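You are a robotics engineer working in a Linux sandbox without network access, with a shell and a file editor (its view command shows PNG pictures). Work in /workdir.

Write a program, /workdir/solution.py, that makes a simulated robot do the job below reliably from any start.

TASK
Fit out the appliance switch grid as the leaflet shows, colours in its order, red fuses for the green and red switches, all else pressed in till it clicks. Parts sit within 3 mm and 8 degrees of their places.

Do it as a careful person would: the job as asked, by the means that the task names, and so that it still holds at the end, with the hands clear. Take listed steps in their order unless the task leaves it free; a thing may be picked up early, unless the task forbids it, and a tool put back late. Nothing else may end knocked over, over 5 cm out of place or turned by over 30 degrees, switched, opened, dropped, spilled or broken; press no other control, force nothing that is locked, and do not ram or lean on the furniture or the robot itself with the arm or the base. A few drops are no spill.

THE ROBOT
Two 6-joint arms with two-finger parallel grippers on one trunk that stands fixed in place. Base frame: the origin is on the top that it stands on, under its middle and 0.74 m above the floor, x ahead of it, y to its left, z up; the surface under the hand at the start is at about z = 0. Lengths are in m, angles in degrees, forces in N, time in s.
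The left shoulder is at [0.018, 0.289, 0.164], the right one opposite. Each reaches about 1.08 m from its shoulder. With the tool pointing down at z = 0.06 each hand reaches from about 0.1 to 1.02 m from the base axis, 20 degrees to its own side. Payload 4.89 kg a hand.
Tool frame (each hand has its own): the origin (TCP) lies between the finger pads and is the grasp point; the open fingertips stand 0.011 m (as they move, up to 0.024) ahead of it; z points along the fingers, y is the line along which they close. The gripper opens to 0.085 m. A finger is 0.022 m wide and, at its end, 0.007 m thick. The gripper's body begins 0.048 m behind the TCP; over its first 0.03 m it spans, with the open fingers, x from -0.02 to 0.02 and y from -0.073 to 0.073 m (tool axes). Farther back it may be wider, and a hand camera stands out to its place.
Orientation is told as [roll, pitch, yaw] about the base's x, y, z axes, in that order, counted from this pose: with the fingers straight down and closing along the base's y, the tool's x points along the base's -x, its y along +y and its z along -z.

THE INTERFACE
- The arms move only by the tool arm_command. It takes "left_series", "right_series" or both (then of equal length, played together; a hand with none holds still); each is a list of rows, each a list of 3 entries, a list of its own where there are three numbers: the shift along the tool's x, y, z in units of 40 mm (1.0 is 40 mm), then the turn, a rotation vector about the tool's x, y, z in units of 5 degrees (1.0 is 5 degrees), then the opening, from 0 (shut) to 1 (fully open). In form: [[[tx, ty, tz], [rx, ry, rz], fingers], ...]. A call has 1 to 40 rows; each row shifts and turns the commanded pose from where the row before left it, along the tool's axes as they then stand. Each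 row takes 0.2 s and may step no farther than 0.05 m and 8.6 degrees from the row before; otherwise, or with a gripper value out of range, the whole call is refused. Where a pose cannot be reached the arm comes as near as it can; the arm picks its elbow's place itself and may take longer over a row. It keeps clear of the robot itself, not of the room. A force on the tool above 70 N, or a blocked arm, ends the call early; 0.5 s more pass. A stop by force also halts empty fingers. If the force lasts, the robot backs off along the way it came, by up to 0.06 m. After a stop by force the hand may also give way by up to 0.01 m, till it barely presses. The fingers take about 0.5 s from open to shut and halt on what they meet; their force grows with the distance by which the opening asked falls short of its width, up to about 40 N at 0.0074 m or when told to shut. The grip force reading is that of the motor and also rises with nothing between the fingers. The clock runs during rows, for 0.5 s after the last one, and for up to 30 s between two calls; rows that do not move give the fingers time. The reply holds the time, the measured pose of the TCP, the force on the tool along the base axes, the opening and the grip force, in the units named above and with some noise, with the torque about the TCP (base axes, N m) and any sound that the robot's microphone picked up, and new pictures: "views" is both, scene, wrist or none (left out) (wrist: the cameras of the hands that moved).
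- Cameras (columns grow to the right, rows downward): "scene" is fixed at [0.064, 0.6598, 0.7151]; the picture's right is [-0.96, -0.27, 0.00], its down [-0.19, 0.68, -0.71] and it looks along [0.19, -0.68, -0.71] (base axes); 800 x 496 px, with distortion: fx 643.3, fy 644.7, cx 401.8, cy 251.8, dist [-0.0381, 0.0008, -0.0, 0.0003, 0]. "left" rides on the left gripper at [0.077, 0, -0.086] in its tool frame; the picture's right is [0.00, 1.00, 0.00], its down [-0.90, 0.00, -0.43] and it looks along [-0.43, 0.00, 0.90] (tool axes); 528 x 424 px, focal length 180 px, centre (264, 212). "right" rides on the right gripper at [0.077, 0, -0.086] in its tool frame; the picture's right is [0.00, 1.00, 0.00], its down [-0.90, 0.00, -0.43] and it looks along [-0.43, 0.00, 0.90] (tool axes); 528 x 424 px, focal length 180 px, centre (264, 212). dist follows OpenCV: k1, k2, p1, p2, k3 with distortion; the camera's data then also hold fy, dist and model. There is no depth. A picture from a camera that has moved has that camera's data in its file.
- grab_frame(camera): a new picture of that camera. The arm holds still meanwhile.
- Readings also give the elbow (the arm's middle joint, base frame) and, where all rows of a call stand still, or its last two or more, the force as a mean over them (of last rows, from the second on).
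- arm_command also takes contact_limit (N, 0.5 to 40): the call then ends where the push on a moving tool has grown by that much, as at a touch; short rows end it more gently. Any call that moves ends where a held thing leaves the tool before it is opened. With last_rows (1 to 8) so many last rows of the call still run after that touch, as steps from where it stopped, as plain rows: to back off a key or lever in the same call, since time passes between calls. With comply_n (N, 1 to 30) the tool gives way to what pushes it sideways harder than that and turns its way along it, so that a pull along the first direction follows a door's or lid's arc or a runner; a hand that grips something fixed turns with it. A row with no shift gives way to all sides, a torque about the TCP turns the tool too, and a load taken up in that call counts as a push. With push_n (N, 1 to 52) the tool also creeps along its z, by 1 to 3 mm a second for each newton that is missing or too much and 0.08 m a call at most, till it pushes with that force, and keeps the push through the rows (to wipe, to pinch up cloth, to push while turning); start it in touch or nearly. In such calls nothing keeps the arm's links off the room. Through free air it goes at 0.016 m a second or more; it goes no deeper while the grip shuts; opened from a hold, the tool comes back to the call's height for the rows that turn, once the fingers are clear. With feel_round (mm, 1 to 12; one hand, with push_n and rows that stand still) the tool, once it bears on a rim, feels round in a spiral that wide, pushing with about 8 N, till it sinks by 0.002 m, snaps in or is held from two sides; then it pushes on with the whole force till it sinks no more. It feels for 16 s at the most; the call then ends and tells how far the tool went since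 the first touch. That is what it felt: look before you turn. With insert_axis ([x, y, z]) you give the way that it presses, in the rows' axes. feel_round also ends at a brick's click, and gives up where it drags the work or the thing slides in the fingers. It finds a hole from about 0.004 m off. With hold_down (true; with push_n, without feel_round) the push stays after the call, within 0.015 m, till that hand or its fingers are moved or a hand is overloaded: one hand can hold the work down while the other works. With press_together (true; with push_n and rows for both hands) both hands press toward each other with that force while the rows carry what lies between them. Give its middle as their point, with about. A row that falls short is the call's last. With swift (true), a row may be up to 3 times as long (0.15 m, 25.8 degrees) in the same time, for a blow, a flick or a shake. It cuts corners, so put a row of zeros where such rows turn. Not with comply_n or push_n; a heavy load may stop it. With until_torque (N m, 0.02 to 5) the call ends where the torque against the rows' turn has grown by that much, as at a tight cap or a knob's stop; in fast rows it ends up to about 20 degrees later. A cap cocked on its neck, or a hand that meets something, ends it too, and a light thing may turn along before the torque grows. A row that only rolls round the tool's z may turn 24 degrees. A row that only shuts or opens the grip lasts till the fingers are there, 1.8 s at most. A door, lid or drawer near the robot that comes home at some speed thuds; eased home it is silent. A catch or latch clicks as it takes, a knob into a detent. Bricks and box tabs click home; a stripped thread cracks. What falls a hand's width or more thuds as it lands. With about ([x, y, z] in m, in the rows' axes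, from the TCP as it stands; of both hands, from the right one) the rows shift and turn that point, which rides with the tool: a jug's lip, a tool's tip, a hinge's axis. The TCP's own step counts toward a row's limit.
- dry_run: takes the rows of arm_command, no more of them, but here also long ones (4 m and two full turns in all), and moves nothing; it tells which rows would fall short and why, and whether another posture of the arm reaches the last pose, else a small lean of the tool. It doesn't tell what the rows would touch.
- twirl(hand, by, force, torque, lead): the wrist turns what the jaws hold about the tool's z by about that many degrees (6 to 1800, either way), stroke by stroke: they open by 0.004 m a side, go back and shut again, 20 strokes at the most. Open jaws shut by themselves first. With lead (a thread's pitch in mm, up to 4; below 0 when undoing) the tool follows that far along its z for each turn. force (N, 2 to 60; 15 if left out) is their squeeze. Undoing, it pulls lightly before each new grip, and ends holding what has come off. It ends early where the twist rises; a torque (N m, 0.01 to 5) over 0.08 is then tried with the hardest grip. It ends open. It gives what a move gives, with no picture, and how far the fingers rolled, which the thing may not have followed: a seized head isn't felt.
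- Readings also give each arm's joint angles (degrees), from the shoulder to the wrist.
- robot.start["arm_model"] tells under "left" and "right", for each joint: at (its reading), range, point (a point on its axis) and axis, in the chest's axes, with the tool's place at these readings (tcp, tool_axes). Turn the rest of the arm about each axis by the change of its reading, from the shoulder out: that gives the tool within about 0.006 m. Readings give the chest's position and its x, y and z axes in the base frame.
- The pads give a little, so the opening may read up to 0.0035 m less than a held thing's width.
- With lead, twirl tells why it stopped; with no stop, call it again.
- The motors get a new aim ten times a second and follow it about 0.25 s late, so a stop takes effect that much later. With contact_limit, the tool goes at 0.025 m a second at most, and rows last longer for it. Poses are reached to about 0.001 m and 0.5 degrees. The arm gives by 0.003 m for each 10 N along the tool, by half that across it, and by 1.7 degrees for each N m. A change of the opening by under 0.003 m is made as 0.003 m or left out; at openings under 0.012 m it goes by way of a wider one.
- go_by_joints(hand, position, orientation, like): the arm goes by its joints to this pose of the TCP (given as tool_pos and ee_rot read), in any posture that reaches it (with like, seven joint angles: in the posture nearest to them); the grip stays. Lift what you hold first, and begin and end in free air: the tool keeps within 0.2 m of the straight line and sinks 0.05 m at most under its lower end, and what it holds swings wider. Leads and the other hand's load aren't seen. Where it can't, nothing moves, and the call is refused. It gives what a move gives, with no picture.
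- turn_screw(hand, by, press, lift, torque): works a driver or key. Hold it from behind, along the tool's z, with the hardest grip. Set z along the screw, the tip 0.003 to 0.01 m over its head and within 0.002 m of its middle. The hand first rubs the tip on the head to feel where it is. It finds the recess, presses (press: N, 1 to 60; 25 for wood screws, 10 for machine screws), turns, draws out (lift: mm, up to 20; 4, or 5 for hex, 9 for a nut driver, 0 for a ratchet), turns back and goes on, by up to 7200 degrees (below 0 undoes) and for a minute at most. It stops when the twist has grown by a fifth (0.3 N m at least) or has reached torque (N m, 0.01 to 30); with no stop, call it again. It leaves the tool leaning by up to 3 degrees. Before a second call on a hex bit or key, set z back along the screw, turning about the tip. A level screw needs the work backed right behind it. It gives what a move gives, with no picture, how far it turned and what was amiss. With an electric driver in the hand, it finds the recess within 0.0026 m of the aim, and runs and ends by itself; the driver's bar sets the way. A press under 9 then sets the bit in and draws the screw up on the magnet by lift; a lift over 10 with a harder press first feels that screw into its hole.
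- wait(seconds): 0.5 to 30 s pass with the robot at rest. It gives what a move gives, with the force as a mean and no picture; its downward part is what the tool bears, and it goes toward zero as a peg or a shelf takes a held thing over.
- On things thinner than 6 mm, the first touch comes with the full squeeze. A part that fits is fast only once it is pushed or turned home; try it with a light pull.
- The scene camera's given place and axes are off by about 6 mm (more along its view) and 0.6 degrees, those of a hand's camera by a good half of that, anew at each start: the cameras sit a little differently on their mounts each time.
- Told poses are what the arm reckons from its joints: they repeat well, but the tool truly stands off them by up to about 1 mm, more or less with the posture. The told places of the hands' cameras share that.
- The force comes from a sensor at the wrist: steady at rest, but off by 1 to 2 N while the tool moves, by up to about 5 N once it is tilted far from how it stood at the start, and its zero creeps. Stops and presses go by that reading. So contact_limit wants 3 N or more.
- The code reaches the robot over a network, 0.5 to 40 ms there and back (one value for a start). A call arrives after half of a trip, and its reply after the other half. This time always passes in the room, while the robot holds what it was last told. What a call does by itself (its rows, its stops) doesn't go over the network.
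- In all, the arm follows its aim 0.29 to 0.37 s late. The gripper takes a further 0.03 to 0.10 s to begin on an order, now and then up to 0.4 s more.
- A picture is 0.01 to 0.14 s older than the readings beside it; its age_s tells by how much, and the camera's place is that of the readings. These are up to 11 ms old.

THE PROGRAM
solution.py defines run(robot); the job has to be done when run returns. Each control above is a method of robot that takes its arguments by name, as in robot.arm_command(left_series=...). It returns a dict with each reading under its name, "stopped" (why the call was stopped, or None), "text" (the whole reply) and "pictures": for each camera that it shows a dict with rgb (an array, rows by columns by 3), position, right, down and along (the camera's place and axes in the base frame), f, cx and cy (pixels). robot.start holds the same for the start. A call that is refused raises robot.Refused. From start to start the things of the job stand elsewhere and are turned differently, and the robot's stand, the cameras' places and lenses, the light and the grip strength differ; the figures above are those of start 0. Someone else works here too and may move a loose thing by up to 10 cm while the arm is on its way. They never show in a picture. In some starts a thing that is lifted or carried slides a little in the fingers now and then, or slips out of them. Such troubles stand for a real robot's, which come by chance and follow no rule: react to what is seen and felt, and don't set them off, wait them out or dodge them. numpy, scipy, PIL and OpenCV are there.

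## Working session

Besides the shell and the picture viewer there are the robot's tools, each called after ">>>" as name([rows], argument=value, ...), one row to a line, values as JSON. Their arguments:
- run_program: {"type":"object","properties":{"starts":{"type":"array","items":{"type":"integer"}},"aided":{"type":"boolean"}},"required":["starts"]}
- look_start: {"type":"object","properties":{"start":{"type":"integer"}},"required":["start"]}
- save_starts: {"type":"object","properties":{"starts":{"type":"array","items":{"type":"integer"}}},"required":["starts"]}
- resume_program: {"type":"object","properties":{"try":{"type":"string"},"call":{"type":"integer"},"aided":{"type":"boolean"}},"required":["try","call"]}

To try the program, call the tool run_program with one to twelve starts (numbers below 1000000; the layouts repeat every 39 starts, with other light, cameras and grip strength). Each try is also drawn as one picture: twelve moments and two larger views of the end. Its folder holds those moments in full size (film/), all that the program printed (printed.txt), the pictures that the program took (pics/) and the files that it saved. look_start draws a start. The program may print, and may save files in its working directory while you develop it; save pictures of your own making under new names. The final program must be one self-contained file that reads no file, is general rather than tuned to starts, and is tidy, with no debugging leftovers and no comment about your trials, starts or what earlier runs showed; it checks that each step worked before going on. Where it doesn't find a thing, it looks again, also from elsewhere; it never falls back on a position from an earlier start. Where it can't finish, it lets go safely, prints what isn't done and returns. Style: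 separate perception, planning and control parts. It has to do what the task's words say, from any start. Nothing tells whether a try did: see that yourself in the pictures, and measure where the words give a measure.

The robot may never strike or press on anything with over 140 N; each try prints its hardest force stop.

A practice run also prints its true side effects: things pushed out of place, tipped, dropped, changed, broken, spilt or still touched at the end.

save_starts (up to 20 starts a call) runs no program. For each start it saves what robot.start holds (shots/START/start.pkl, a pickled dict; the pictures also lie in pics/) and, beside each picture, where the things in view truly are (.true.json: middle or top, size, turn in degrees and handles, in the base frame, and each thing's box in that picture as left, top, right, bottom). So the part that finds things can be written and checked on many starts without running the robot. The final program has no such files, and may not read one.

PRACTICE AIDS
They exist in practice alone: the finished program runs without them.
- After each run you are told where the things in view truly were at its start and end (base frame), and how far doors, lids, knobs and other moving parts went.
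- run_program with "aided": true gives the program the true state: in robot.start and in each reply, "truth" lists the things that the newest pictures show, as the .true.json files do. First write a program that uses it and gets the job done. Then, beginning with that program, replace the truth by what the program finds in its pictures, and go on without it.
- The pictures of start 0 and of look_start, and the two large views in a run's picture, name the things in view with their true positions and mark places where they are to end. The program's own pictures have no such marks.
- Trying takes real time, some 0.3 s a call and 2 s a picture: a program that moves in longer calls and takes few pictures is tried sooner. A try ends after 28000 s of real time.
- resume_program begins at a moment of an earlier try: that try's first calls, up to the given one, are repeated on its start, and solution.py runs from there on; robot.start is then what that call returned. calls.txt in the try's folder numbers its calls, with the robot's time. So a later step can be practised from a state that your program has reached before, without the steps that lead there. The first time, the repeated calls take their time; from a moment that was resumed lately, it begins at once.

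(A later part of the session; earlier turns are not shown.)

```bash
cd /workdir && cat src/e_fit.py src/e_g_scene.py src/e_h_parts.py
```

```text
# ----------------------------------------------------------------------------
# Perception: fitting shapes to the edges in several views
# ----------------------------------------------------------------------------

CHANCE = 0.2
PROFILE = np.arange(-7.0, 8.0)
FREE = np.array([10 * MM] * 3 + [20.0] * 3)
LEVEL = np.array([10 * MM, 10 * MM, 0.3 * MM, 0.2, 0.2, 20.0])


class Outline:
    """The edge points of a shape that one view would show, for each of a stack of poses."""

    def __init__(self, shape, view, poses, cover=None):
        """cover: a shape, in the base frame, that may stand in the way."""
        self.view = view
        eyes = apply(inverse(poses), view.eye[None])[:, 0]
        facing = (eyes @ shape.planes[:, :3].T + shape.planes[:, 3] > 0)[:, shape.faces]
        which, index = np.nonzero(np.where(shape.smooth, facing[..., 0] != facing[..., 1], facing.any(axis=-1)))
        points, steps, origins = shape.points[index], shape.steps[index], eyes[which]
        rays = points - origins
        ranges = np.linalg.norm(rays, axis=1)
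        aside = np.cross(rays, steps)
        lengths = np.linalg.norm(aside, axis=1) / ranges ** 2 * view.focal
        aside = unit(aside) * (0.6 * ranges / view.focal)[:, None]
        sides = np.column_stack([shape.cast(origins, rays + sign * aside)[1] for sign in (-1, 1)])
        keep = shape.surfaces[sides[:, 0]] != shape.surfaces[sides[:, 1]]
        keep[keep] = (1 - shape.cast(origins[keep], rays[keep])[0]) * ranges[keep] < 0.4 * MM
        self.which, self.points, self.steps, self.aside = which[keep], points[keep], steps[keep], aside[keep]
        self.materials = shape.materials[sides[keep]]
        self.weights = lengths[keep] * np.where(self.materials[:, 0] == self.materials[:, 1], 0.5, 1.0)
        self.sums = csr_matrix((np.ones(keep.sum(), np.float32), (self.which, np.arange(keep.sum()))),
                               shape=(len(poses), keep.sum()))
        if cover is not None:
            rays = self.placed(poses)[0] - view.eye
            self.weights *= (1 - cover.cast(view.eye[None], rays)[0]) * ranges[keep] < 1.5 * MM

    def placed(self, poses):
        """Points, steps along the edges and steps across them, in the base frame."""
        own = poses[self.which]
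        turned = np.stack([self.points, self.steps, self.aside], axis=1) @ own[:, :3, :3].transpose(0, 2, 1)
        return turned[:, 0] + own[:, :3, 3], turned[:, 1], turned[:, 2]

    def totals(self, values):
        """Sums of per-point values for each pose."""
        return (self.sums @ values.reshape(len(values), math.prod(values.shape[1:]))).reshape(-1, *values.shape[1:])


def edge_response(view, points, steps, blur):
    """How strongly the view shows edges at these points, running along these steps (camera's frame)."""
    pixels = view.pixels(points)
    dx, dy = (steps[..., axis] * points[..., 2] - steps[..., 2] * points[..., axis] for axis in (0, 1))
    edges = sample(view.layer(edge_layer, blur), pixels)
    return (edges[..., 0] * (dx * dx - dy * dy) + edges[..., 1] * 2 * dx * dy) / (dx * dx + dy * dy + 1e-20)


def sweep(shape, views, rotations, places, blur):
    """The length of edge, in pixels and beyond chance, that is found for each rotation at each of its places."""
    places = np.broadcast_to(places, (len(rotations), *places.shape[-2:]))
    poses, scores = pose(places.mean(axis=1), rotations), np.zeros(places.shape[:2])
    for view in views:
        outline = Outline(shape, view, poses)
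        points, steps, _ = outline.placed(poses)
        points, steps = np.float32(view.local(points)), np.float32(steps @ view.pose[:3, :3])
        offsets = np.float32((places - poses[:, None, :3, 3]) @ view.pose[:3, :3])
        batch = 1 + 60000 // (len(points) + 1)
        for some in (slice(first, first + batch) for first in range(0, places.shape[1], batch)):
            response = edge_response(view, points[:, None] + offsets[outline.which, some], steps[:, None], blur)
            scores[:, some] += outline.totals((np.clip(response, 0, 1) - CHANCE) * outline.weights[:, None])
    return scores


def edge_offsets(outline, poses, reach):
    """How each edge point would have to move to lie on the picture's nearest good edge.

    Returns the points, the way across the edge in pixels per metre, the offsets in pixels and their weights."""
    view = outline.view
    points, _, aside = outline.placed(poses)
    pixels = view.project(points)
    way = view.project(points + aside) - pixels
    spots = pixels[:, None] + PROFILE[:, None] * unit(way)[:, None]
    colours = sample(view.layer(colour_layer), spots)
    slopes = np.linalg.norm(colours[:, 2:] - colours[:, :-2], axis=-1)
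    before, here, after = slopes[:, :-2], slopes[:, 1:-1], slopes[:, 2:]
    contrast = (here / (colours[:, 2:-2].sum(axis=-1) + 75)) ** 2
    offsets = PROFILE[2:-2] + 0.5 * (before - after) / np.minimum(before - 2 * here + after, -1e-6)
    clear = sample(view.clear, spots[:, 2:-2]) > 0.99
    merit = (here >= before) * (here > after) * clear * contrast / (contrast + 0.04 ** 2)
    merit = merit * np.exp(-0.5 * (offsets / reach) ** 2)
    rows, best = np.arange(len(points)), merit.argmax(axis=1)
    scale = np.linalg.norm(way, axis=1) / dot(aside, aside)
    return points, aside * scale[:, None], offsets[rows, best].clip(-6, 6), merit[rows, best] * outline.weights


def nudged(poses, steps):
    """Poses shifted and turned about their origins by rows of six numbers (metres and radians)."""
    result = shifted(poses, steps[..., :3])
    result[..., :3, :3] = Rotation.from_rotvec(steps[..., 3:]).as_matrix() @ poses[..., :3, :3]
    return result


def pose_errors(poses, expected):
    spins = Rotation.from_matrix(poses[..., :3, :3] @ np.swapaxes(expected[..., :3, :3], -1, -2)).as_rotvec()
    return np.concatenate([poses[..., :3, 3] - expected[..., :3, 3], spins], axis=-1)


def firmness(freedom, axes=np.eye(3)):
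    """Turns how far a pose may be off, along and about these axes, into weights that hold it."""
    frame = np.kron(np.eye(2), axes)
    return frame @ np.diag(np.append(freedom[:3], np.radians(freedom[3:])) ** -2.0) @ frame.T


def refine(shape, views, poses, hold, reaches=(3, 2, 1.4, 1, 0.8), cover=None, expected=None):
    """Draws a stack of poses onto the edges in the views, against weights that hold them where expected."""
    expected = poses if expected is None else expected
    for stage, reach in enumerate(reaches):
        if stage % 2 == 0:
            outlines = [Outline(shape, view, poses, cover) for view in views]
        for _ in range(2):
            normal, right = hold + np.zeros((len(poses), 6, 6)), -pose_errors(poses, expected) @ hold
            for outline in outlines:
                points, way, offsets, weights = edge_offsets(outline, poses, reach)
                rows = np.hstack([way, np.cross(points - poses[outline.which, :3, 3], way)])
                weighted = rows * (weights / 10)[:, None]
                normal += outline.totals(weighted[:, :, None] * rows[:, None])
                right += outline.totals(weighted * offsets[:, None])
            poses = nudged(poses, np.linalg.solve(normal, right[..., None])[..., 0])
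    return poses


def support(shape, views, poses, cover=None, blur=0, toned=True):
    """For each pose: the length of edge that the views bear out, and the length that they should."""
    found, due = np.zeros((2, len(poses)))
    for view in views:
        outline = Outline(shape, view, poses, cover)
        points, steps, aside = outline.placed(poses)
        weights = outline.weights * view.sees(points)
        response = edge_response(view, view.local(points), steps @ view.pose[:3, :3], blur)
        beside = points[:, None] + np.array([[-2.2], [2.2]]) * aside[:, None]
        colours = view.colours(beside)
        contrast = np.linalg.norm(colours[:, 0] - colours[:, 1], axis=1) / (colours.mean(axis=(1, 2)) + 20)
        needed = np.where(outline.materials[:, 0] == outline.materials[:, 1], 0.04, 0.2)
        tone = np.sqrt(likeness(colours, outline.materials).prod(axis=1)) * np.minimum(contrast / needed, 1)
        if cover is not None:
            behind = cover.surfaces[cover.cast(view.eye[None], beside.reshape(-1, 3) - view.eye)[1]]
            weights *= np.where(behind[::2] == behind[1::2], 1, 0.2)
        found += outline.totals(weights * tone ** toned * np.clip(1.4 * response, 0, 1))
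        due += outline.totals(weights)
    return found, due


def calibrate(shape, views, start):
    """Fits a level shape together with how the cameras truly sit on the hands. Returns its pose."""
    lenses = {view.side: view.lens for view in views}
    slots = {side: 6 + 6 * index + np.arange(6) for index, side in enumerate(lenses)}
    holds = [firmness(LEVEL)] + [firmness(np.array([3 * MM] * 3 + [0.5] * 3))] * len(lenses)
    wobble = firmness(np.array([0.4 * MM] * 3 + [0.1] * 3))
    T = start
    outlines = [Outline(shape, view, T[None]) for view in views]
    shifts = grid(*[np.arange(-15, 16, 1.5) * MM] * 2, [0.0]).reshape(-1, 3)
    for reach in (None, 2.5, 2, 2, 1.5, 1.5, 1, 1, 1, 0.8, 0.8):
        errors = [pose_errors(T, start)] + [pose_errors(lens.mount, np.eye(4)) for lens in lenses.values()]
        normal = block_diag(*holds)
        right = -normal @ np.concatenate(errors)
        for view, outline in zip(views, outlines):
            points, way, offsets, weights = edge_offsets(outline, T[None], reach or 5)
            if reach is None:
                offsets = way @ shifts[sweep(shape, [view], [T[:3, :3]], T[:3, 3] + shifts, 1.0).argmax()]
            rows = np.zeros((len(points), len(right)))
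            rows[:, :6] = np.hstack([way, np.cross(points - T[:3, 3], way)])
            own = -np.hstack([way @ view.told[:3, :3], np.cross(points - view.eye, way) @ view.told[:3, :3]])
            rows[:, slots[view.side]] = own
            # Each picture's own small error of place limits how much it can tell.
            weighted = rows * (weights / 10)[:, None]
            shared = np.linalg.solve(wobble + own.T @ weighted[:, slots[view.side]], own.T @ weighted)
            weighted -= weighted[:, slots[view.side]] @ shared
            normal += weighted.T @ rows
            right += weighted.T @ offsets
        step = np.linalg.solve(normal, right)
        T = nudged(T, step[:6])
        for side, lens in lenses.items():
            lens.mount = nudged(lens.mount, step[slots[side]])
    return T
# ----------------------------------------------------------------------------
# Perception: the board, the leaflet and whatever else lies on the table
# ----------------------------------------------------------------------------

VOXEL = 0.01
VOLUME = ((0.0, 0.8), (-0.9, 0.9), (0.0, 0.28))
HIGHEST_HEAP = 0.175
DRAWN_SWITCHES = (-116, -129, -141, -154)


def find_level(solids, views, xs, ys, yaws, spacing):
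    """The best pose for a large thing that stands on the table, and the share of its edges that was found."""
    shape = Shape(solids, spacing)
    rotations, places = np.array([turn(Z, yaw) for yaw in yaws]), grid(xs, ys, [0.0]).reshape(-1, 3)
    scores = sweep(shape, views, rotations, places, 2.0).reshape(len(yaws), len(xs), len(ys))
    peaks = np.flatnonzero(scores == ndimage.maximum_filter(scores, 3))
    turns, spots = np.divmod(peaks[np.argsort(-scores.flat[peaks])[:6]], len(places))
    poses = refine(shape, views, pose(places[spots], rotations[turns]), firmness(LEVEL), reaches=(3, 2))
    found, due = support(shape, views, poses, blur=1.0, toned=False)
    return levelled(poses[found.argmax()]), (found / (due + 1))[found.argmax()]


def find_board(views):
    solids = box_solids() + board_solids()[:2]
    return find_level(solids, views, np.arange(0.15, 0.45, 0.006), np.arange(-0.25, 0.25, 0.006),
                      range(-12, 13, 3), 25 * MM)


def find_leaflet(views, board):
    return find_level(leaflet_solids(), views, board[0, 3] + np.arange(0.17, 0.45, 0.006),
                      np.arange(-0.4, 0.4, 0.008), range(-20, 21, 2), 25 * MM)


def balance_white(views, leaflet):
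    """Sets each camera's gains so that the leaflet's paper comes out neutral."""
    paper = apply(leaflet @ CARD, grid(np.arange(20, 280, 8), np.arange(-190, 190, 8), [0]).reshape(-1, 3) * MM)
    for lens in {view.side: view.lens for view in views}.values():
        colours = np.vstack([sample(view.rgb, view.project(paper[view.sees(paper)]))
                             for view in views if view.lens is lens]).astype(float)
        colours = colours[(colours.min(axis=1) > 60) & (colours.max(axis=1) < 250)]
        if len(colours):
            lens.gains = np.median(colours.mean(axis=1, keepdims=True) / colours, axis=0)
    for view in views:
        view.layers.clear()


def cloth_layer(view):
    """1 on large patches of a colour that neither the table nor the board has."""
    red, green, blue = np.log(blurred(view.layer(colour_layer), 1.0) + 10).transpose(2, 0, 1)
    strange = np.uint8((blue - red > 0.22) | (green - red > 0.15) | (red - green > 0.5))
    return np.float32(cv2.morphologyEx(strange, cv2.MORPH_CLOSE, np.ones((9, 9))))


def find_cloth(views):
    """For a grid of voxels, the distance to the garments and the like that lie about."""
    axes = [np.arange(low, high, VOXEL) for low, high in VOLUME]
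    voxels = grid(*axes)

    def votes(points):
        seen = np.array([view.sees(points) for view in views])
        cloth = np.array([sample(view.layer(cloth_layer), view.project(points)) > 0.1 for view in views])
        return (seen & cloth).sum(axis=0), (seen & ~cloth).sum(axis=0)

    ayes, noes = votes(voxels[:, :, 2])
    covered = ndimage.binary_opening(ayes > 2 * noes, np.ones((5, 5)))
    covered = ndimage.binary_propagation(covered, mask=ndimage.binary_dilation(covered, iterations=2) & (ayes > noes))
    ayes, noes = votes(voxels[covered])
    filled = np.zeros(voxels.shape[:3], bool)
    filled[covered] = np.logical_and.accumulate((axes[2] < 0.045) | ((ayes > 0) & (noes == 0)), axis=1)
    filled[..., axes[2] > HIGHEST_HEAP] = False
    filled[0, 0, 0] = True
    return (ndimage.distance_transform_edt(~filled) - 0.5) * VOXEL


def read_order(views, leaflet):
    """The switches' colours from left to right in the leaflet's view from above; None if they are not clear."""
    matches = []
    for across in DRAWN_SWITCHES:
        points = apply(leaflet @ CARD, (grid([-2, 0, 2], [-2, 0, 2], [0]).reshape(-1, 3) + (25, across, 0)) * MM)
        showing = [view for view in views if view.sees(points).all() and view.eye[0] < points[0, 0]]
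        if not showing:
            return None
        nearest = sorted(showing, key=lambda view: np.linalg.norm(view.eye - points[0]))[:4]
        matches.append(dict(zip(SWITCH_COLOURS, likeness(fullest_colour(nearest, points), list(SWITCH_COLOURS)))))
    order = [max(match, key=match.get) for match in matches]
    return order if len(set(order)) == len(order) and all(max(match.values()) > 0.25 for match in matches) else None
# ----------------------------------------------------------------------------
# Perception: the loose parts
# ----------------------------------------------------------------------------

LOOSE = np.array([4 * MM] * 3 + [15.0] * 3)
SNUG = np.array([0.3 * MM] * 3 + [0.7] * 3)
CONVINCING, DOUBTFUL = 0.36, 0.26


class Surroundings:
    """What is known to be there: it bears the parts, and may hide them."""
    STEP, CORNER = 2 * MM, np.array([-0.2, -1.0])

    def __init__(self, solids):
        self.solids = solids
        heights = np.zeros((1000, 600), np.float32)
        for solid in sorted(solids, key=lambda solid: solid.rims[..., 2].max()):
            outline = np.int32(16 * (solid.rims.reshape(-1, 3)[:, :2] - self.CORNER) / self.STEP)
            top = BOARD_TOP * MM if solid.material == HOLE else solid.rims[..., 2].max()
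            cv2.fillConvexPoly(heights, cv2.convexHull(outline), float(top), shift=4)
        self.heights = cv2.erode(heights, np.ones((3, 3)))

    def floor(self, points):
        return sample(self.heights, (points[..., :2] - self.CORNER) / self.STEP)

    def dropped(self, kind, rotations, places):
        """The heights at which the part comes to rest, for each rotation at each of its places."""
        skins = np.float32(kind.skin @ np.swapaxes(rotations, 1, 2))
        return np.array([(self.floor(own[:, None] + skin) - skin[:, 2]).max(axis=1)
                         for own, skin in zip(np.float32(places), skins)])

    def cover(self, spot):
        near = [solid for solid in self.solids if np.all(solid.rims.min(axis=(0, 1)) < spot + 0.13)
                and np.all(solid.rims.max(axis=(0, 1)) > spot - 0.13)]
        return Shape(near or self.solids[:1], 1.0)


def best_views(views, spot, size, cover, count):
    """The views that show a spot largest and whole, from unlike directions."""
    around = spot + size * grid([-1, 0, 1], [-1, 0, 1], [0]).reshape(-1, 3)
    rays = np.array([spot - view.eye for view in views])
    shown = [(view.sees(around) & (cover.cast(view.eye[None], around - view.eye)[0] > 0.9)).mean() for view in views]
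    merits, chosen = np.square(shown) * np.clip(-unit(rays)[:, 2], 0, 0.7) / dot(rays, rays), []
    while len(chosen) < count and merits.max() > 0.5:
        best = merits.argmax()
        chosen.append(views[best])
        merits = merits * np.clip(np.linalg.norm(unit(rays) - unit(rays[best]), axis=1) / 0.6, 0.4, 1)
        merits[best] = 0
    return chosen


def fullest_colour(views, points):
    """The colour that the views show at these points, with most weight on where it is fullest."""
    logs = np.log(np.vstack([view.colours(points) + 8 for view in views]))
    return np.exp(np.average(logs, axis=0, weights=logs.var(axis=1) + 1e-9)) - 8


def hollowness(kind, views, poses):
    """For each pose: above zero if the part's hole looks darker than its rim, below zero if it does not."""
    evidence, seen = np.zeros((2, len(poses)))
    for hole in (solid.rims[0] for solid in kind.solids if solid.material == HOLE):
        middle = hole.mean(axis=0)
        rings = [apply(poses, middle + scale * (hole - middle)) for scale in (0.3, 1.45)]
        for view in views:
            facing = dot(unit(view.eye - rings[0][:, 0]), poses[:, :3, 2]) * np.sign(middle[2])
            weights = np.maximum(facing, 0) ** 2 * view.sees(rings[1]).all(axis=1)
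            inner, rim = (np.percentile(view.colours(ring).mean(axis=2), 40, axis=1) + 8 for ring in rings)
            evidence += weights * np.clip(np.log(rim / inner) - 0.25, -0.25, 0.5)
            seen += weights
    return evidence / np.maximum(seen, 0.6)


def polish(kind, views, poses, cover, hold=firmness(LOOSE), expected=None, favour=0.0):
    """Fits the part from each of these poses, with some favour for the first.

    Returns the best fit and the share of it that the views bear out."""
    poses = refine(kind.shape, views, poses, hold, cover=cover, expected=expected)
    found, due = support(kind.shape, views, poses, cover)
    shares = found / (0.8 * due + 0.2 * due.max() + 10) / kind.clarity
    best = (shares + 0.3 * hollowness(kind, views, poses) + favour * (np.arange(len(poses)) == 0)).argmax()
    return poses[best], shares[best]


def checked(kind, views, T, share):
    """The find, with no share if the part's colour is that of another kind."""
    if kind.material in kind.family:
        colour = fullest_colour(views, apply(T, kind.mark + np.outer([-2.5, 0, 2.5], MM * Z)))
        share *= kind.family[likeness(colour, list(kind.family)).argmax()] == kind.material
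    return T, share


def locate(kind, views, spot, reach, around):
    """The best pose, however the part may lie, with its mark within reach of a spot; and its share."""
    cover = around.cover(spot)
    views = best_views(views, spot, 0.7 * kind.radius, cover, 6)
    if not views:
        return pose(spot), 0.0
    step = np.clip(kind.radius / 8, 2 * MM, 4 * MM)
    offsets = grid(*[np.arange(-round(reach / step), round(reach / step) + 1) * step] * 2, [0.0]).reshape(-1, 3)
    places = spot + offsets[np.linalg.norm(offsets, axis=1) < reach + step / 2] - (kind.rotations @ kind.mark)[:, None]
    places[..., 2] = around.dropped(kind, kind.rotations, places)
    scores = sweep(kind.rough, views[:3], kind.rotations, places, step / (3 * MM))
    turns = np.argsort(-scores.max(axis=1))[:12]
    starts = pose(places[turns, scores[turns].argmax(axis=1)], kind.rotations[turns])
    return checked(kind, views, *polish(kind, views, polish(kind, views, starts, cover)[0] @ FLIPS, cover))


def confirm(kind, views, poses, around, freedom):
    """The part's pose near the best of these expected ones, and its share."""
    spot = poses[0, :3, 3]
    cover = around.cover(spot)
    views = best_views(views, spot, 0.7 * kind.radius, cover, 6)
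    if not views:
        return poses[0], 0.0
    return checked(kind, views, *polish(kind, views, poses, cover, firmness(freedom)))


def fit_held(kind, views, expected, tool, fingers, freedom):
    """The pose of a part between the fingers of this tool, where it may have slid, and its share."""
    views, cover, axes = [view.bared() for view in views], Shape(fingers, 1.0), tool[:3, :3]
    hold, slides = firmness(freedom, axes), np.arange(-10, 11, 1.5) * MM
    offsets = grid(slides, [0.0], slides).reshape(-1, 3)
    rotations = np.array([turn(axes[:, 1], angle) @ expected[:3, :3] for angle in range(-32, 33, 8)])
    places = expected[:3, 3] + offsets @ axes.T
    scores = sweep(kind.shape, views, rotations, places, 1.0)
    scores -= np.abs(scores).max() * 10 * np.linalg.norm(offsets, axis=1)
    turns = np.argsort(-scores.max(axis=1))[:4]
    starts = np.vstack([expected[None], pose(places[scores[turns].argmax(axis=1)], rotations[turns])])
    T, _ = polish(kind, views, starts, cover, hold, expected, favour=0.04)
    return polish(kind, views, T @ FLIPS, cover, hold, expected @ FLIPS, favour=0.07)


def corner_layer(view, blur):
    """High where clear edges of unlike directions lie close together."""
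    edges = view.layer(edge_layer, 0)
    edges = edges * np.linalg.norm(edges, axis=2, keepdims=True) ** 2
    return blurred(np.linalg.norm(edges, axis=2), blur) - np.linalg.norm(blurred(edges, blur), axis=2)


def promise_map(kind, views, places, around):
    """For a grid of places, how much the views show the kind's telling material there, with corners about it."""
    best, ground, core = 0, around.floor(places), kind.half.min()
    for height in np.linspace(core, kind.half[2] + kind.mark[2], 3):
        points, sums = places + (ground + height)[..., None] * Z, np.zeros((3, *ground.shape))
        for view in views:
            rays = points - view.eye
            weights = view.sees(points) * (unit(rays)[..., 2] < -0.6) * (0.04 / dot(rays, rays)) ** 2
            seen = points[weights > 0]
            corners = sample(view.layer(corner_layer, 5 + 4 * (core > 10 * MM)), view.project(seen))
            cues = [likeness(view.colours(seen), kind.material), np.sqrt(np.abs(corners)), np.ones(len(seen))]
            sums[:, weights > 0] += weights[weights > 0] * cues
        tone, corners = (blurred(total / (sums[2] + 0.02), core / (7 * MM)) for total in sums[:2])
        best = np.maximum(best, tone ** 2 * corners)
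    return best * np.where(best == ndimage.maximum_filter(best, 5), 1, 0.4)


def footprint(kind, T, points, margin):
    """Whether points lie within the part's outline, as seen from above."""
    outline = cv2.convexHull(np.float32(apply(T, kind.skin)[:, :2]))[:, 0]
    outward = unit(np.roll(outline, -1, axis=0) - outline) @ [[0, -1], [1, 0]]
    return (points[..., :2] @ outward.T - dot(outline, outward)).max(axis=-1) < margin


def search(kind, count, views, places, allowed, around, tries):
    """Looks for so many parts of a kind at the allowed places of a grid. Returns their poses and shares."""
    promise, finds = promise_map(kind, views, places, around) * allowed, []
    for _ in range(tries):
        if promise.max() < 0.002 or sum(share > CONVINCING for _, share in finds) == count:
            break
        spot = places[np.unravel_index(promise.argmax(), promise.shape)]
        promise[np.linalg.norm(places - spot, axis=-1) < 0.9 * kind.reach] = 0
        T, share = locate(kind, views, spot + (around.floor(spot) + kind.half[2]) * Z, kind.reach, around)
        if share > 0.7 * DOUBTFUL and np.linalg.norm((apply(T, kind.mark) - spot)[:2]) > 0.7 * kind.reach:
            T, share = max((T, share), locate(kind, views, apply(T, kind.mark), kind.reach, around),
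                           key=lambda find: find[1])
        rivals = [footprint(kind, other, T[:3, 3], kind.half.min() / 2) for other, _ in finds]
        free = allowed.flat[np.linalg.norm((places - T[:3, 3])[..., :2], axis=-1).argmin()]
        if free and share > max([DOUBTFUL] + [find[1] for find, rival in zip(finds, rivals) if rival]):
            finds = [find for find, rival in zip(finds, rivals) if not rival] + [(T, share)]
            promise[footprint(kind, T, places, 2 * MM) & (share > CONVINCING)] = 0
    return sorted(finds, key=lambda find: -find[1])[:count]
```

```bash
cd /workdir && cat src/e_i_world.py src/f_space.py src/g_a_looks.py src/g_b_grips.py
```

```text
# ----------------------------------------------------------------------------
# Perception: all that is known of the table
# ----------------------------------------------------------------------------

BOARD_SOLIDS = box_solids() + board_solids()
BOARD_BLOCKS = [bounds([solid]) for solid in BOARD_SOLIDS if solid.material in (METAL, WOOD)]
FIRM_SOLIDS = box_solids() + board_solids()[:2]
LEAFLET_BLOCK = (CARD @ pose((0.15, 0, -0.05)), np.array([0.155, 0.215, 0.055]))
LOW_AIR = (pose((0.4, 0, 0.025)), np.array([0.3, 0.6, 0.025]))


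@dataclass(eq=False)
class Part:
    """A part that is not yet fitted; if it is lost, pose tells where it was last."""
    kind: Kind
    pose: np.ndarray = None
    failed_grips: list = field(default_factory=list)


class World:
    def __init__(self, board, leaflet, cloth):
        self.board, self.leaflet, self.cloth = board, leaflet, cloth
        self.slots, self.loose, self.lost = [], [], []

    def expect(self, slots):
        self.slots, self.lost = slots, [Part(slot.kind) for slot in slots]

    def lose(self, part):
        self.loose = [other for other in self.loose if other is not part]
        self.lost.append(part)

    def things(self, without=None):
        """The kind and the pose of each part that is fitted or lies about."""
        return ([(slot.kind, self.board @ slot.seat) for slot in self.slots if slot.done]
                + [(part.kind, part.pose) for part in self.loose if part is not without])

    def around(self, without=None):
        return Surroundings(moved(BOARD_SOLIDS, self.board)
                            + [solid for kind, T in self.things(without) for solid in moved(kind.solids, T)])

    def obstacles(self, without=None):
        blocks = [(self.board @ T, half) for T, half in BOARD_BLOCKS] + [(T, k.half) for k, T in self.things(without)]
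        return Obstacles(blocks + [(self.leaflet @ LEAFLET_BLOCK[0], LEAFLET_BLOCK[1])], self.cloth)

    def airspace(self):
        """Obstacles for moving about: these also keep the hands above any part that is not known."""
        obstacles = self.obstacles()
        high = obstacles.poses[:, 2, 3] + obstacles.spans[:, 2] > 2 * LOW_AIR[1][2]
        return Obstacles([LOW_AIR, *zip(obstacles.poses[high], obstacles.halves[high])], self.cloth)

    def region(self, margin=0.0):
        """Two corners of the part of the table where the parts may lie."""
        x, y = self.board[:2, 3]
        return np.array([max(x - 0.19 - margin, 0.03), y - 0.39 - margin]), \
            np.array([self.leaflet[0, 3] + 0.01 + margin / 2, y + 0.39 + margin])

    def follow_board(self, views, hiding):
        """Corrects the board's pose, since it creeps when pressed. Returns whether the views bear it out."""
        fitted = [solid for slot in self.slots if slot.done for solid in moved(slot.kind.solids, slot.seat)]
        shape, cover = Shape(FIRM_SOLIDS + fitted, 4 * MM), Shape(hiding, 1.0) if hiding else None
        T = refine(shape, views, self.board[None], firmness(LEVEL), cover=cover)
        found, due = support(shape, views, T, cover, toned=False)
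        if found[0] > 0.33 * due[0] > 50:
            self.board = levelled(T[0])
        return found[0] > 0.33 * due[0] > 50

    def open_places(self, kind, places, on_box):
        """At which places of a grid a part of this kind can lie, as far as is known."""
        voxels = np.moveaxis((places + 0.02 * Z - np.array(VOLUME)[:, 0]) / VOXEL, -1, 0)
        free = ndimage.map_coordinates(self.cloth, voxels, order=1, mode="nearest") > 8 * MM
        card = apply(inverse(self.leaflet), places)
        free &= (card[..., 0] < 0) | (np.abs(card[..., 1]) > CARD_SIZE[1] * MM / 2)
        for side in SIDES:
            free &= np.linalg.norm((places - SHOULDER * MIRROR[side])[..., :2], axis=-1) > 0.1
        if not on_box:
            free &= np.abs(apply(inverse(self.board), places)).max(axis=-1) > 0.078
        for part in self.loose:
            free &= ~footprint(part.kind, part.pose, places, 2 * MM + 0.5 * kind.half.min() * (not kind.mark.any()))
        return free

    def update(self, views, low, high, on_box):
        """Checks the loose parts between two corners against fresh views, and seeks the lost ones there."""
        for part in [part for part in self.loose if np.all((part.pose[:2, 3] > low) & (part.pose[:2, 3] < high))]:
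            T, share = confirm(part.kind, views, part.pose[None], self.around(part), LOOSE)
            part.pose = T if share > CONVINCING else part.pose
            if share <= CONVINCING:
                self.lose(part)
        places = grid(*(np.arange(a, b, 3 * MM) for a, b in zip(low, high)), [0.0])[:, :, 0]
        for part in list(self.lost):
            self._seek_at_homes(part.kind, views)
        for kind in sorted(dict.fromkeys(part.kind for part in self.lost), key=search_rank):
            count = sum(part.kind is kind for part in self.lost)
            free = self.open_places(kind, places, on_box)
            for T, _ in search(kind, count, views, places, free, self.around(), 10 + 3 * count):
                self._take_in(kind, T)

    def _seek_at_homes(self, kind, views):
        for home in (self.board @ pose(np.array(home) * MM) for home in kind.homes):
            if all(np.linalg.norm((part.pose - home)[:3, 3]) > 0.01 for part in self.loose):
                T, share = confirm(kind, views, home @ HALF_TURNS, self.around(), SNUG)
                if share > (DOUBTFUL if kind.family else CONVINCING):
                    return self._take_in(kind, T)

    def _take_in(self, kind, T):
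        part = next(part for part in self.lost if part.kind is kind)
        part.pose = T
        self.lost.remove(part)
        self.loose.append(part)


def search_rank(kind):
    """Large parts are sought first, so that none of their features is taken for a small one; the strip, last."""
    return kind.handling is STRIP_HANDLING, -kind.radius
# ----------------------------------------------------------------------------
# Planning: free space and routes through it
# ----------------------------------------------------------------------------

FAR = 0.04
LINK_SLACK = 0.012
BODY_SLACK = 0.035
TRAVEL_ROOM = 0.014
JOINT_WEIGHTS = np.array([1.0, 1.0, 1.0, 0.6, 0.6, 0.3])


class Obstacles:
    """The table, the cloth on it and a set of blocks, each given by its pose and its half sizes."""

    def __init__(self, blocks, cloth=None):
        self.cloth = cloth
        self.poses = np.array([block[0] for block in blocks]).reshape(-1, 4, 4)
        self.halves = np.array([block[1] for block in blocks]).reshape(-1, 3)
        self.spans = np.einsum("nij,nj->ni", np.abs(self.poses[:, :3, :3]), self.halves)

    def distance(self, centres, radii):
        """For each set of balls in centres, its least distance to anything, up to FAR."""
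        points = centres.reshape(-1, 3)
        reach = np.broadcast_to(radii, centres.shape[:-1]).ravel()
        least = np.minimum(points[:, 2] - reach, FAR)
        if self.cloth is not None:
            voxels = (points - np.array(VOLUME)[:, 0]).T / VOXEL
            least = np.minimum(least, ndimage.map_coordinates(self.cloth, voxels, order=1, mode="nearest") - reach)
        order = np.argsort(points[:, 2] - reach)
        ordered, ordered_reach = points[order], reach[order]
        heights = ordered[:, 2] - ordered_reach
        for T, half, span in zip(self.poses, self.halves, self.spans):
            count = np.searchsorted(heights, T[2, 3] + span[2] + FAR)
            slack = ordered_reach[:count] + FAR
            near = np.flatnonzero((np.abs(ordered[:count, 1] - T[1, 3]) < span[1] + slack)
                                  & (np.abs(ordered[:count, 0] - T[0, 3]) < span[0] + slack))
            if len(near):
                out = np.abs((ordered[near] - T[:3, 3]) @ T[:3, :3]) - half
                gap = np.linalg.norm(np.maximum(out, 0), axis=1) + np.minimum(out.max(axis=1), 0)
                least[order[near]] = np.minimum(least[order[near]], gap - ordered_reach[near])
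        return least.reshape(centres.shape[:-1]).min(axis=-1)


def ball_distance(centres, radii, others, other_radii):
    """For each set of balls in centres, its least distance to the other set, or to its own one of the others."""
    squares = (dot(centres, centres)[..., None] + dot(others, others)[..., None, :]
               - 2 * centres @ np.swapaxes(others, -1, -2))
    return ((np.sqrt(np.maximum(squares, 0)) - other_radii).min(axis=-1) - radii).min(axis=-1)


class Space:
    """The room that one arm has among the obstacles, the robot's body and the other arm."""

    def __init__(self, side, hand, obstacles, other_joints, other_hand):
        self.side, self.hand, self.obstacles = side, hand, obstacles
        other_tool, other_links = forward(other_side(side), other_joints)
        self.body = np.vstack([MAST, np.column_stack([other_links[0], LINK_RADII])])
        self.other_hand = placed(other_tool[0], other_hand)

    def room(self, joints, meeting=False):
        """The least clearance of the arm in each posture; negative where it may not go.

        At a meeting, the other hand does not count."""
        joints = np.atleast_2d(joints)
        rooms = np.full(len(joints), -1.0)
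        usable = comfortable(joints)
        if not usable.any():
            return rooms
        tools, links = forward(self.side, joints[usable])
        hand, radii = apply(tools, self.hand[:, :3]), self.hand[:, 3]

        def part(first, last):
            chosen = (LINK_OF_BALL >= first) & (LINK_OF_BALL <= last)
            return links[:, chosen], LINK_RADII[chosen]

        body, other_hand = ((balls[:, :3], balls[:, 3]) for balls in (self.body, self.other_hand))
        robot = np.min([ball_distance(hand, radii, *part(PEDESTAL, FOREARM_LINK)), ball_distance(hand, radii, *body),
                        ball_distance(*part(FOREARM_LINK + 1, FLANGE), *part(PEDESTAL, UPPER_LINK)),
                        ball_distance(*part(UPPER_LINK - 1, FLANGE), *body),
                        ball_distance(*part(UPPER_LINK - 1, FLANGE), *other_hand)], axis=0)
        rooms[usable] = np.min([self.obstacles.distance(hand, radii), ball_distance(hand, radii, *other_hand) + meeting,
                                self.obstacles.distance(*part(UPPER_LINK, FLANGE)) - LINK_SLACK,
                                4 * (robot - BODY_SLACK)], axis=0)
        return rooms

    def line_room(self, start, end):
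        """The least clearance on the straight way between two tool poses."""
        length, angle = difference(start, end)
        joints = joints_for(self.side, blend(start, end, max(1, math.ceil(length / 0.006), math.ceil(angle / 4))))
        return self.room(joints).min() if np.all(np.abs(np.diff(joints, axis=0)) < 20) else -1.0

    def route(self, start, goal, random):
        """Postures that lead from start to goal by straight moves of the joints, or None."""
        end_rooms = self.room([start, goal])
        nodes = [start, goal]
        for tries in (0, 25, 70, 150):
            nodes += self._waypoints(start, goal, tries, random)
            postures = np.array(nodes)
            costs = cdist(postures * JOINT_WEIGHTS, postures * JOINT_WEIGHTS) + 12
            for _ in range(1 + tries // 2):
                previous = dijkstra(costs, indices=1, return_predecessors=True)[1]
                path = [0]
                while path[-1] > 1 or len(path) == 1:
                    path.append(previous[path[-1]])
                if path[-1] < 0:
                    break
                blocked = [(a, b) for a, b in zip(path, path[1:]) if not self._passable(postures, a, b, end_rooms)]
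                if not blocked:
                    return postures[path[1:]]
                for a, b in blocked:
                    costs[a, b] = costs[b, a] = 0
        return None

    def _passable(self, postures, a, b, end_rooms):
        change = np.abs((postures[b] - postures[a]) * JOINT_WEIGHTS).max()
        share = np.linspace(0, 1, math.ceil(change / 1.2) + 2)
        needed = np.full(len(share), TRAVEL_ROOM)
        for node, away in ((a, share), (b, 1 - share)):
            if node < 2:
                needed = np.minimum(needed, max(end_rooms[node], -0.02) + (away * change - 1) * MM)
                needed[away * change < 3 * (end_rooms[node] < 0)] = -np.inf
        joints = postures[a] + share[:, None] * (postures[b] - postures[a])
        return all(np.all(self.room(joints[first::4]) >= needed[first::4]) for first in (2, 0, 1, 3))

    def _waypoints(self, start, goal, count, random):
        if count == 0:
            return []
        ends = forward(self.side, [start, goal])[0]
        raised = np.concatenate([shifted(ends, Z * rise) for rise in (0.04, 0.09, 0.2)])
        spread = random.normal(size=(count, 6)) * random.uniform(3, 10 + count / 3, (count, 1))
        joints = np.vstack([joints_for(self.side, raised), PARKED,
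                            start + random.random((count, 1)) * (goal - start) + spread])
        return list(joints[self.room(joints) > TRAVEL_ROOM])


# ----------------------------------------------------------------------------
# Planning: where to look from
# ----------------------------------------------------------------------------

LOOK_ROOM = 0.012
OVERVIEWS = (((0.45, 0.52, 0.32), 0), ((0.33, 0.32, 0.32), 0), ((0.5, 0.22, 0.32), 0), ((0.33, 0.08, 0.32), 0),
             ((0.36, 0.0, 0.32), -22))


def free_space(side, obstacles, hand):
    return Space(side, hand, obstacles, PARKED, hand_balls(85))


def overview_stations(shift):
    """High postures, clear of anything on the table, that show all of it between them."""
    return [(side, joints_for(side, pose((place + shift) * MIRROR[side], tool_axes(0, pitch)))[0])
            for side in SIDES for place, pitch in OVERVIEWS]


def tools_at(eyes, yaws, pitches):
    """All tool poses with these turns that put the camera at one of these places."""
    axes = np.array([tool_axes(yaw, pitch) for yaw in yaws for pitch in pitches])
    tools = np.tile(np.eye(4), (len(eyes), len(axes), 1, 1))
    tools[..., :3, :3], tools[..., :3, 3] = axes, eyes[:, None] - axes @ CAMERA_PLACE
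    return tools.reshape(-1, 4, 4)


def sight(tools, targets):
    """How well the camera shows each target from each tool pose, and along which direction."""
    cameras = tools @ CAMERA_MOUNT
    rays = targets - cameras[:, None, :3, 3]
    local = rays @ cameras[:, :3, :3]
    across, down = (local[..., axis] / np.maximum(local[..., 2], 1e-4) for axis in (0, 1))
    framed = (np.abs(across) < 1.2) & (down > -0.95) & (down < 0.03)
    steep = -unit(rays)[..., 2] > 0.6
    return framed * steep * np.minimum(0.2 / np.linalg.norm(rays, axis=-1), 1.25) ** 2, unit(rays)


def choose_stations(spaces, tools, targets, count, known=(), cover=None):
    """Picks postures till each target is shown about count times, from unlike directions.

    spaces: the free space of each arm that may look; known: views that are there already."""
    options = [(side, joints_for(side, tools)) for side in spaces]
    usable = np.array([comfortable(joints) for _, joints in options])
    quality, directions = sight(tools, targets)
    novelty, wanted = np.ones_like(quality), np.full(len(targets), float(count))

    def note(tool):
        shown, along = (values[0] for values in sight(tool[None], targets))
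        wanted[:] -= np.minimum(1.5 * shown, 1)
        np.minimum(novelty, np.where(shown > 0.4, np.linalg.norm(directions - along, axis=-1) / 0.7, 1), out=novelty)

    for view in known:
        note(view.tool)
    stations = []
    for _ in range(400):
        gains = (quality * novelty) @ np.clip(wanted, 0, 2) * usable.any(axis=0)
        best = gains.argmax()
        if gains[best] < 0.2 + 0.02 * len(targets):
            break
        if cover is not None:
            eye = apply(tools[best], CAMERA_PLACE)
            hidden = (cover.cast(eye[None], targets - eye)[0] < 1) & (quality[best] > 0)
            if hidden.any():
                quality[best, hidden] = 0
                continue
        able = [(side, joints[best]) for (side, joints), reaches in zip(options, usable[:, best])
                if reaches and spaces[side].room(joints[best])[0] > LOOK_ROOM]
        usable[:, best] = False
        if able:
            stations.append(min(able, key=lambda station: np.abs(station[1] - PARKED) @ JOINT_WEIGHTS))
            note(tools[best])
    return stations


def survey_stations(spaces, low, high, count=4, known=()):
    """Low postures that show the table between two corners from several sides."""
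    targets = grid(*(np.arange(a, b, 0.035) for a, b in zip(low, high)), [0.02]).reshape(-1, 3)
    eyes = grid(*(np.arange(a - 0.04, b + 0.05, 0.045) for a, b in zip(low, high)), [0.205]).reshape(-1, 3)
    return choose_stations(spaces, tools_at(eyes, range(0, 360, 45), [0]), targets, count, known)


def calibration_stations(space, board):
    """Postures that show the box with the hand turned all ways."""
    stations = []
    for yaw in range(0, 360, 72):
        tools = [pose(board[:3, 3] + (0, 0, height) + ahead * turn(Z, yaw + more) @ X, tool_axes(yaw + more))
                 for height in (0.16, 0.2) for more in (0, 18, -18, 36) for ahead in (0.04, 0.07)]
        joints = joints_for(space.side, tools)
        stations += [(space.side, posture) for posture in joints[space.room(joints) > LOOK_ROOM][:1]]
    return stations
# ----------------------------------------------------------------------------
# Planning: grips, handovers and the way into the box
# ----------------------------------------------------------------------------

FINGER_ROOMS = (7 * MM, 3.5 * MM)
RELEASE = 6 * MM
PICK_BACK, HANDOVER_BACK = 0.07, 0.05
HOVER, HIGH_HOVER = 9 * MM, 0.05
EASY_POSTURE = np.array([15.0, 5.0, 100.0, 100.0, 90.0, 0.0])
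MEETING_ZONE = ((0.2, -0.22, 0.14), (0.42, 0.22, 0.25))


def hand_at(gap):
    return hand_balls(round(min(gap, FULL_GAP) / MM))


def backed(tool, distance):
    return tool @ pose(-distance * Z)


def strain(joints):
    return np.linalg.norm((joints - EASY_POSTURE) * JOINT_WEIGHTS, axis=-1)


def all_grips(kind):
    return [Grip(symmetry @ grip.pose, grip.width, grip.merit)
            for grip in kind.handling.grips for symmetry in kind.handling.symmetries]


def plan_seating(world, slot, side, grip):
    """The seat, among those that the part's symmetry allows, that suits this arm and grip; None if none does."""
    handling = slot.kind.handling
    seats = slot.seat @ handling.symmetries
    tools = world.board @ seats @ grip.pose
    upright = tools[:, 2, 2] < -0.9
    if not upright.any():
        return None
    seats, tools, obstacles = seats[upright], tools[upright], world.obstacles()
    joints = joints_for(side, tools)
    rooms = np.min([free_space(side, obstacles, hand_at(grip.width + more)).room(joints) for more in (0, RELEASE)]
                   + [free_space(side, obstacles, hand_at(grip.width)).room(
                       joints_for(side, shifted(tools, (handling.engage + HIGH_HOVER) * Z))) - 0.01], axis=0)
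    if rooms.max() < -0.5 * MM:
        return None
    along_row = np.abs(tools[:, :3, 1] @ world.board[:3, 0])
    return seats[np.argmax(np.minimum(rooms, 2 * MM) / MM + 3 * along_row - np.nan_to_num(strain(joints)) / 50
                           - 1000 * (rooms < -0.5 * MM))]


def plan_meeting(world, kind, giver, held, taken, random):
    """The pose of a part in free air at which one arm can take it from the other; None if there is none."""
    taker, count, obstacles = other_side(giver), 30000, world.airspace()
    poses = pose(random.uniform(*MEETING_ZONE, (count, 3)), Rotation.random(count, random).as_matrix())
    ways = [(giver, held.pose), (taker, taken.pose), (giver, backed(held.pose, HANDOVER_BACK)),
            (taker, backed(taken.pose, HANDOVER_BACK))]
    joints = np.array([joints_for(side, poses @ grip) for side, grip in ways])
    over_box = np.abs(apply(inverse(world.board), poses[:, :3, 3])[:, :2]).max(axis=1) < 0.11
    costs = strain(joints[0]) + strain(joints[1]) + 300 * poses[:, 2, 3] + 25 * over_box
    able = np.flatnonzero(np.all([comfortable(postures) for postures in joints], axis=0))
    giving, taking = hand_at(held.width + 2 * RELEASE), hand_at(taken.width + 2 * FINGER_ROOMS[0])
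    for index in able[np.argsort(costs[able])[:40]]:
        give, take, give_back, take_back = joints[:, index]
        spaces = Space(giver, giving, obstacles, take, taking), Space(taker, taking, obstacles, give, giving)
        if all(space.room(back)[0] > 8 * MM and space.room(near, meeting=True)[0] > 8 * MM
               for space, near, back in zip(spaces, (give, take), (give_back, take_back))):
            return poses[index]
    return None


def hands_apart(held, grips):
    """For each of these grips, how near the hand comes to one that holds the part already."""
    holding = placed(held.pose, np.vstack([hand_at(held.width), hand_at(held.width + 2 * RELEASE)]))
    gaps = []
    for grip in grips:
        hand = np.vstack([hand_at(grip.width), hand_at(grip.width + 2 * FINGER_ROOMS[0])])
        tools = np.array([backed(grip.pose, back) for back in (0, 0.01, 0.025)])
        gaps.append(ball_distance(apply(tools, hand[:, :3]), hand[:, 3], holding[:, :3], holding[:, 3]).min())
    return np.array(gaps)


def plan_handover(world, slot, giver, held, random, last):
    """A grip for the other hand and the part's pose for the handover; None if there is none.

    If the handover is to be the last, the part can be fitted with that grip."""
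    grips = [grip for grip in all_grips(slot.kind) if grip.from_top == last
             and grip.pose[:3, 2] @ held.pose[:3, 2] < 0.3]
    gaps = hands_apart(held, grips)
    merits = np.minimum(gaps, 6 * MM) / MM + [grip.merit - grip.pose[:3, 0] @ held.pose[:3, 2] * -3 for grip in grips]
    suitable = (grips[index] for index in np.argsort(-merits) if gaps[index] > 1.2 * MM
                and (not last or plan_seating(world, slot, other_side(giver), grips[index]) is not None))
    for grip in itertools.islice(suitable, 6):
        meeting = plan_meeting(world, slot.kind, giver, held, grip, random)
        if meeting is not None:
            return grip, meeting
    return None


def pick_room(world, part, side, grip, opening):
    """The least clearance of an arm that goes down to the part, shuts its fingers and lifts it."""
    obstacles, tool = world.obstacles(part), part.pose @ grip.pose
    return min(free_space(side, obstacles, hand_at(opening)).line_room(backed(tool, PICK_BACK + 0.01), tool),
               free_space(side, obstacles, hand_at(grip.width)).line_room(shifted(tool, PICK_BACK * Z), tool))


def plan_pick(world, part, slot, random, least_room):
    """The arm, the grip and the opening that take the part to its slot by the fewest handovers; or None."""
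    obstacles, options = world.obstacles(part), []
    for grip, finger_room in itertools.product(all_grips(part.kind), FINGER_ROOMS):
        tool, opening = part.pose @ grip.pose, grip.width + 2 * finger_room
        if tool[2, 2] > -0.6:
            continue
        hand = np.vstack([hand_at(opening), hand_at(grip.width)])
        room = obstacles.distance(apply(tool, hand[:, :3]), hand[:, 3])
        for side in SIDES:
            joints = joints_for(side, tool)
            if room > least_room and comfortable(joints)[0]:
                repeats = sum(side == failed and difference(tool, pose)[1] < 20 for failed, pose in part.failed_grips)
                merit = (min(room, 6 * MM) + finger_room / 2) / MM + grip.merit - 15 * tool[2, 2] + 10 * grip.from_top
                options.append((merit - strain(joints)[0] / 25 - 8 * repeats, side, grip, opening))
    options.sort(key=lambda option: -option[0])
    roundabout, tried = None, 0
    for _, side, grip, opening in options[:150]:
        if tried < 8 and pick_room(world, part, side, grip, opening) > least_room:
            if plan_seating(world, slot, side, grip) is not None or plan_handover(world, slot, side, grip, random, True):
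                return side, grip, opening
            roundabout, tried = roundabout or (side, grip, opening), tried + 1
    return roundabout


def plan_put_down(world, side, bulk):
    """A pose with the tool pointing down from which what it holds can be lowered onto free ground; or None."""
    around, (low, high) = world.around(), world.region()
    spots = grid(*(np.arange(a + 0.04, b - 0.04, 0.025) for a, b in zip(low, high)), [0.0]).reshape(-1, 3)
    nearby = grid(*[np.linspace(-0.05, 0.05, 21)] * 2, [0.0]).reshape(-1, 3)
    spots = spots[np.ptp(around.floor(spots[:, None] + nearby), axis=1) < MM]
    spots[:, 2] = around.floor(spots) + (bulk[:, 2] + bulk[:, 3]).max() + 0.015
    tools = pose(spots[:, None], np.array([tool_axes(yaw) for yaw in range(0, 360, 90)])).reshape(-1, 4, 4)
    space = free_space(side, world.obstacles(), bulk)
    joints, above = joints_for(side, tools), joints_for(side, shifted(tools, PICK_BACK * Z))
    able = np.flatnonzero(np.minimum(space.room(joints), space.room(above)) > 0.013)
    return tools[able[strain(joints[able]).argmin()]] if len(able) else None
```

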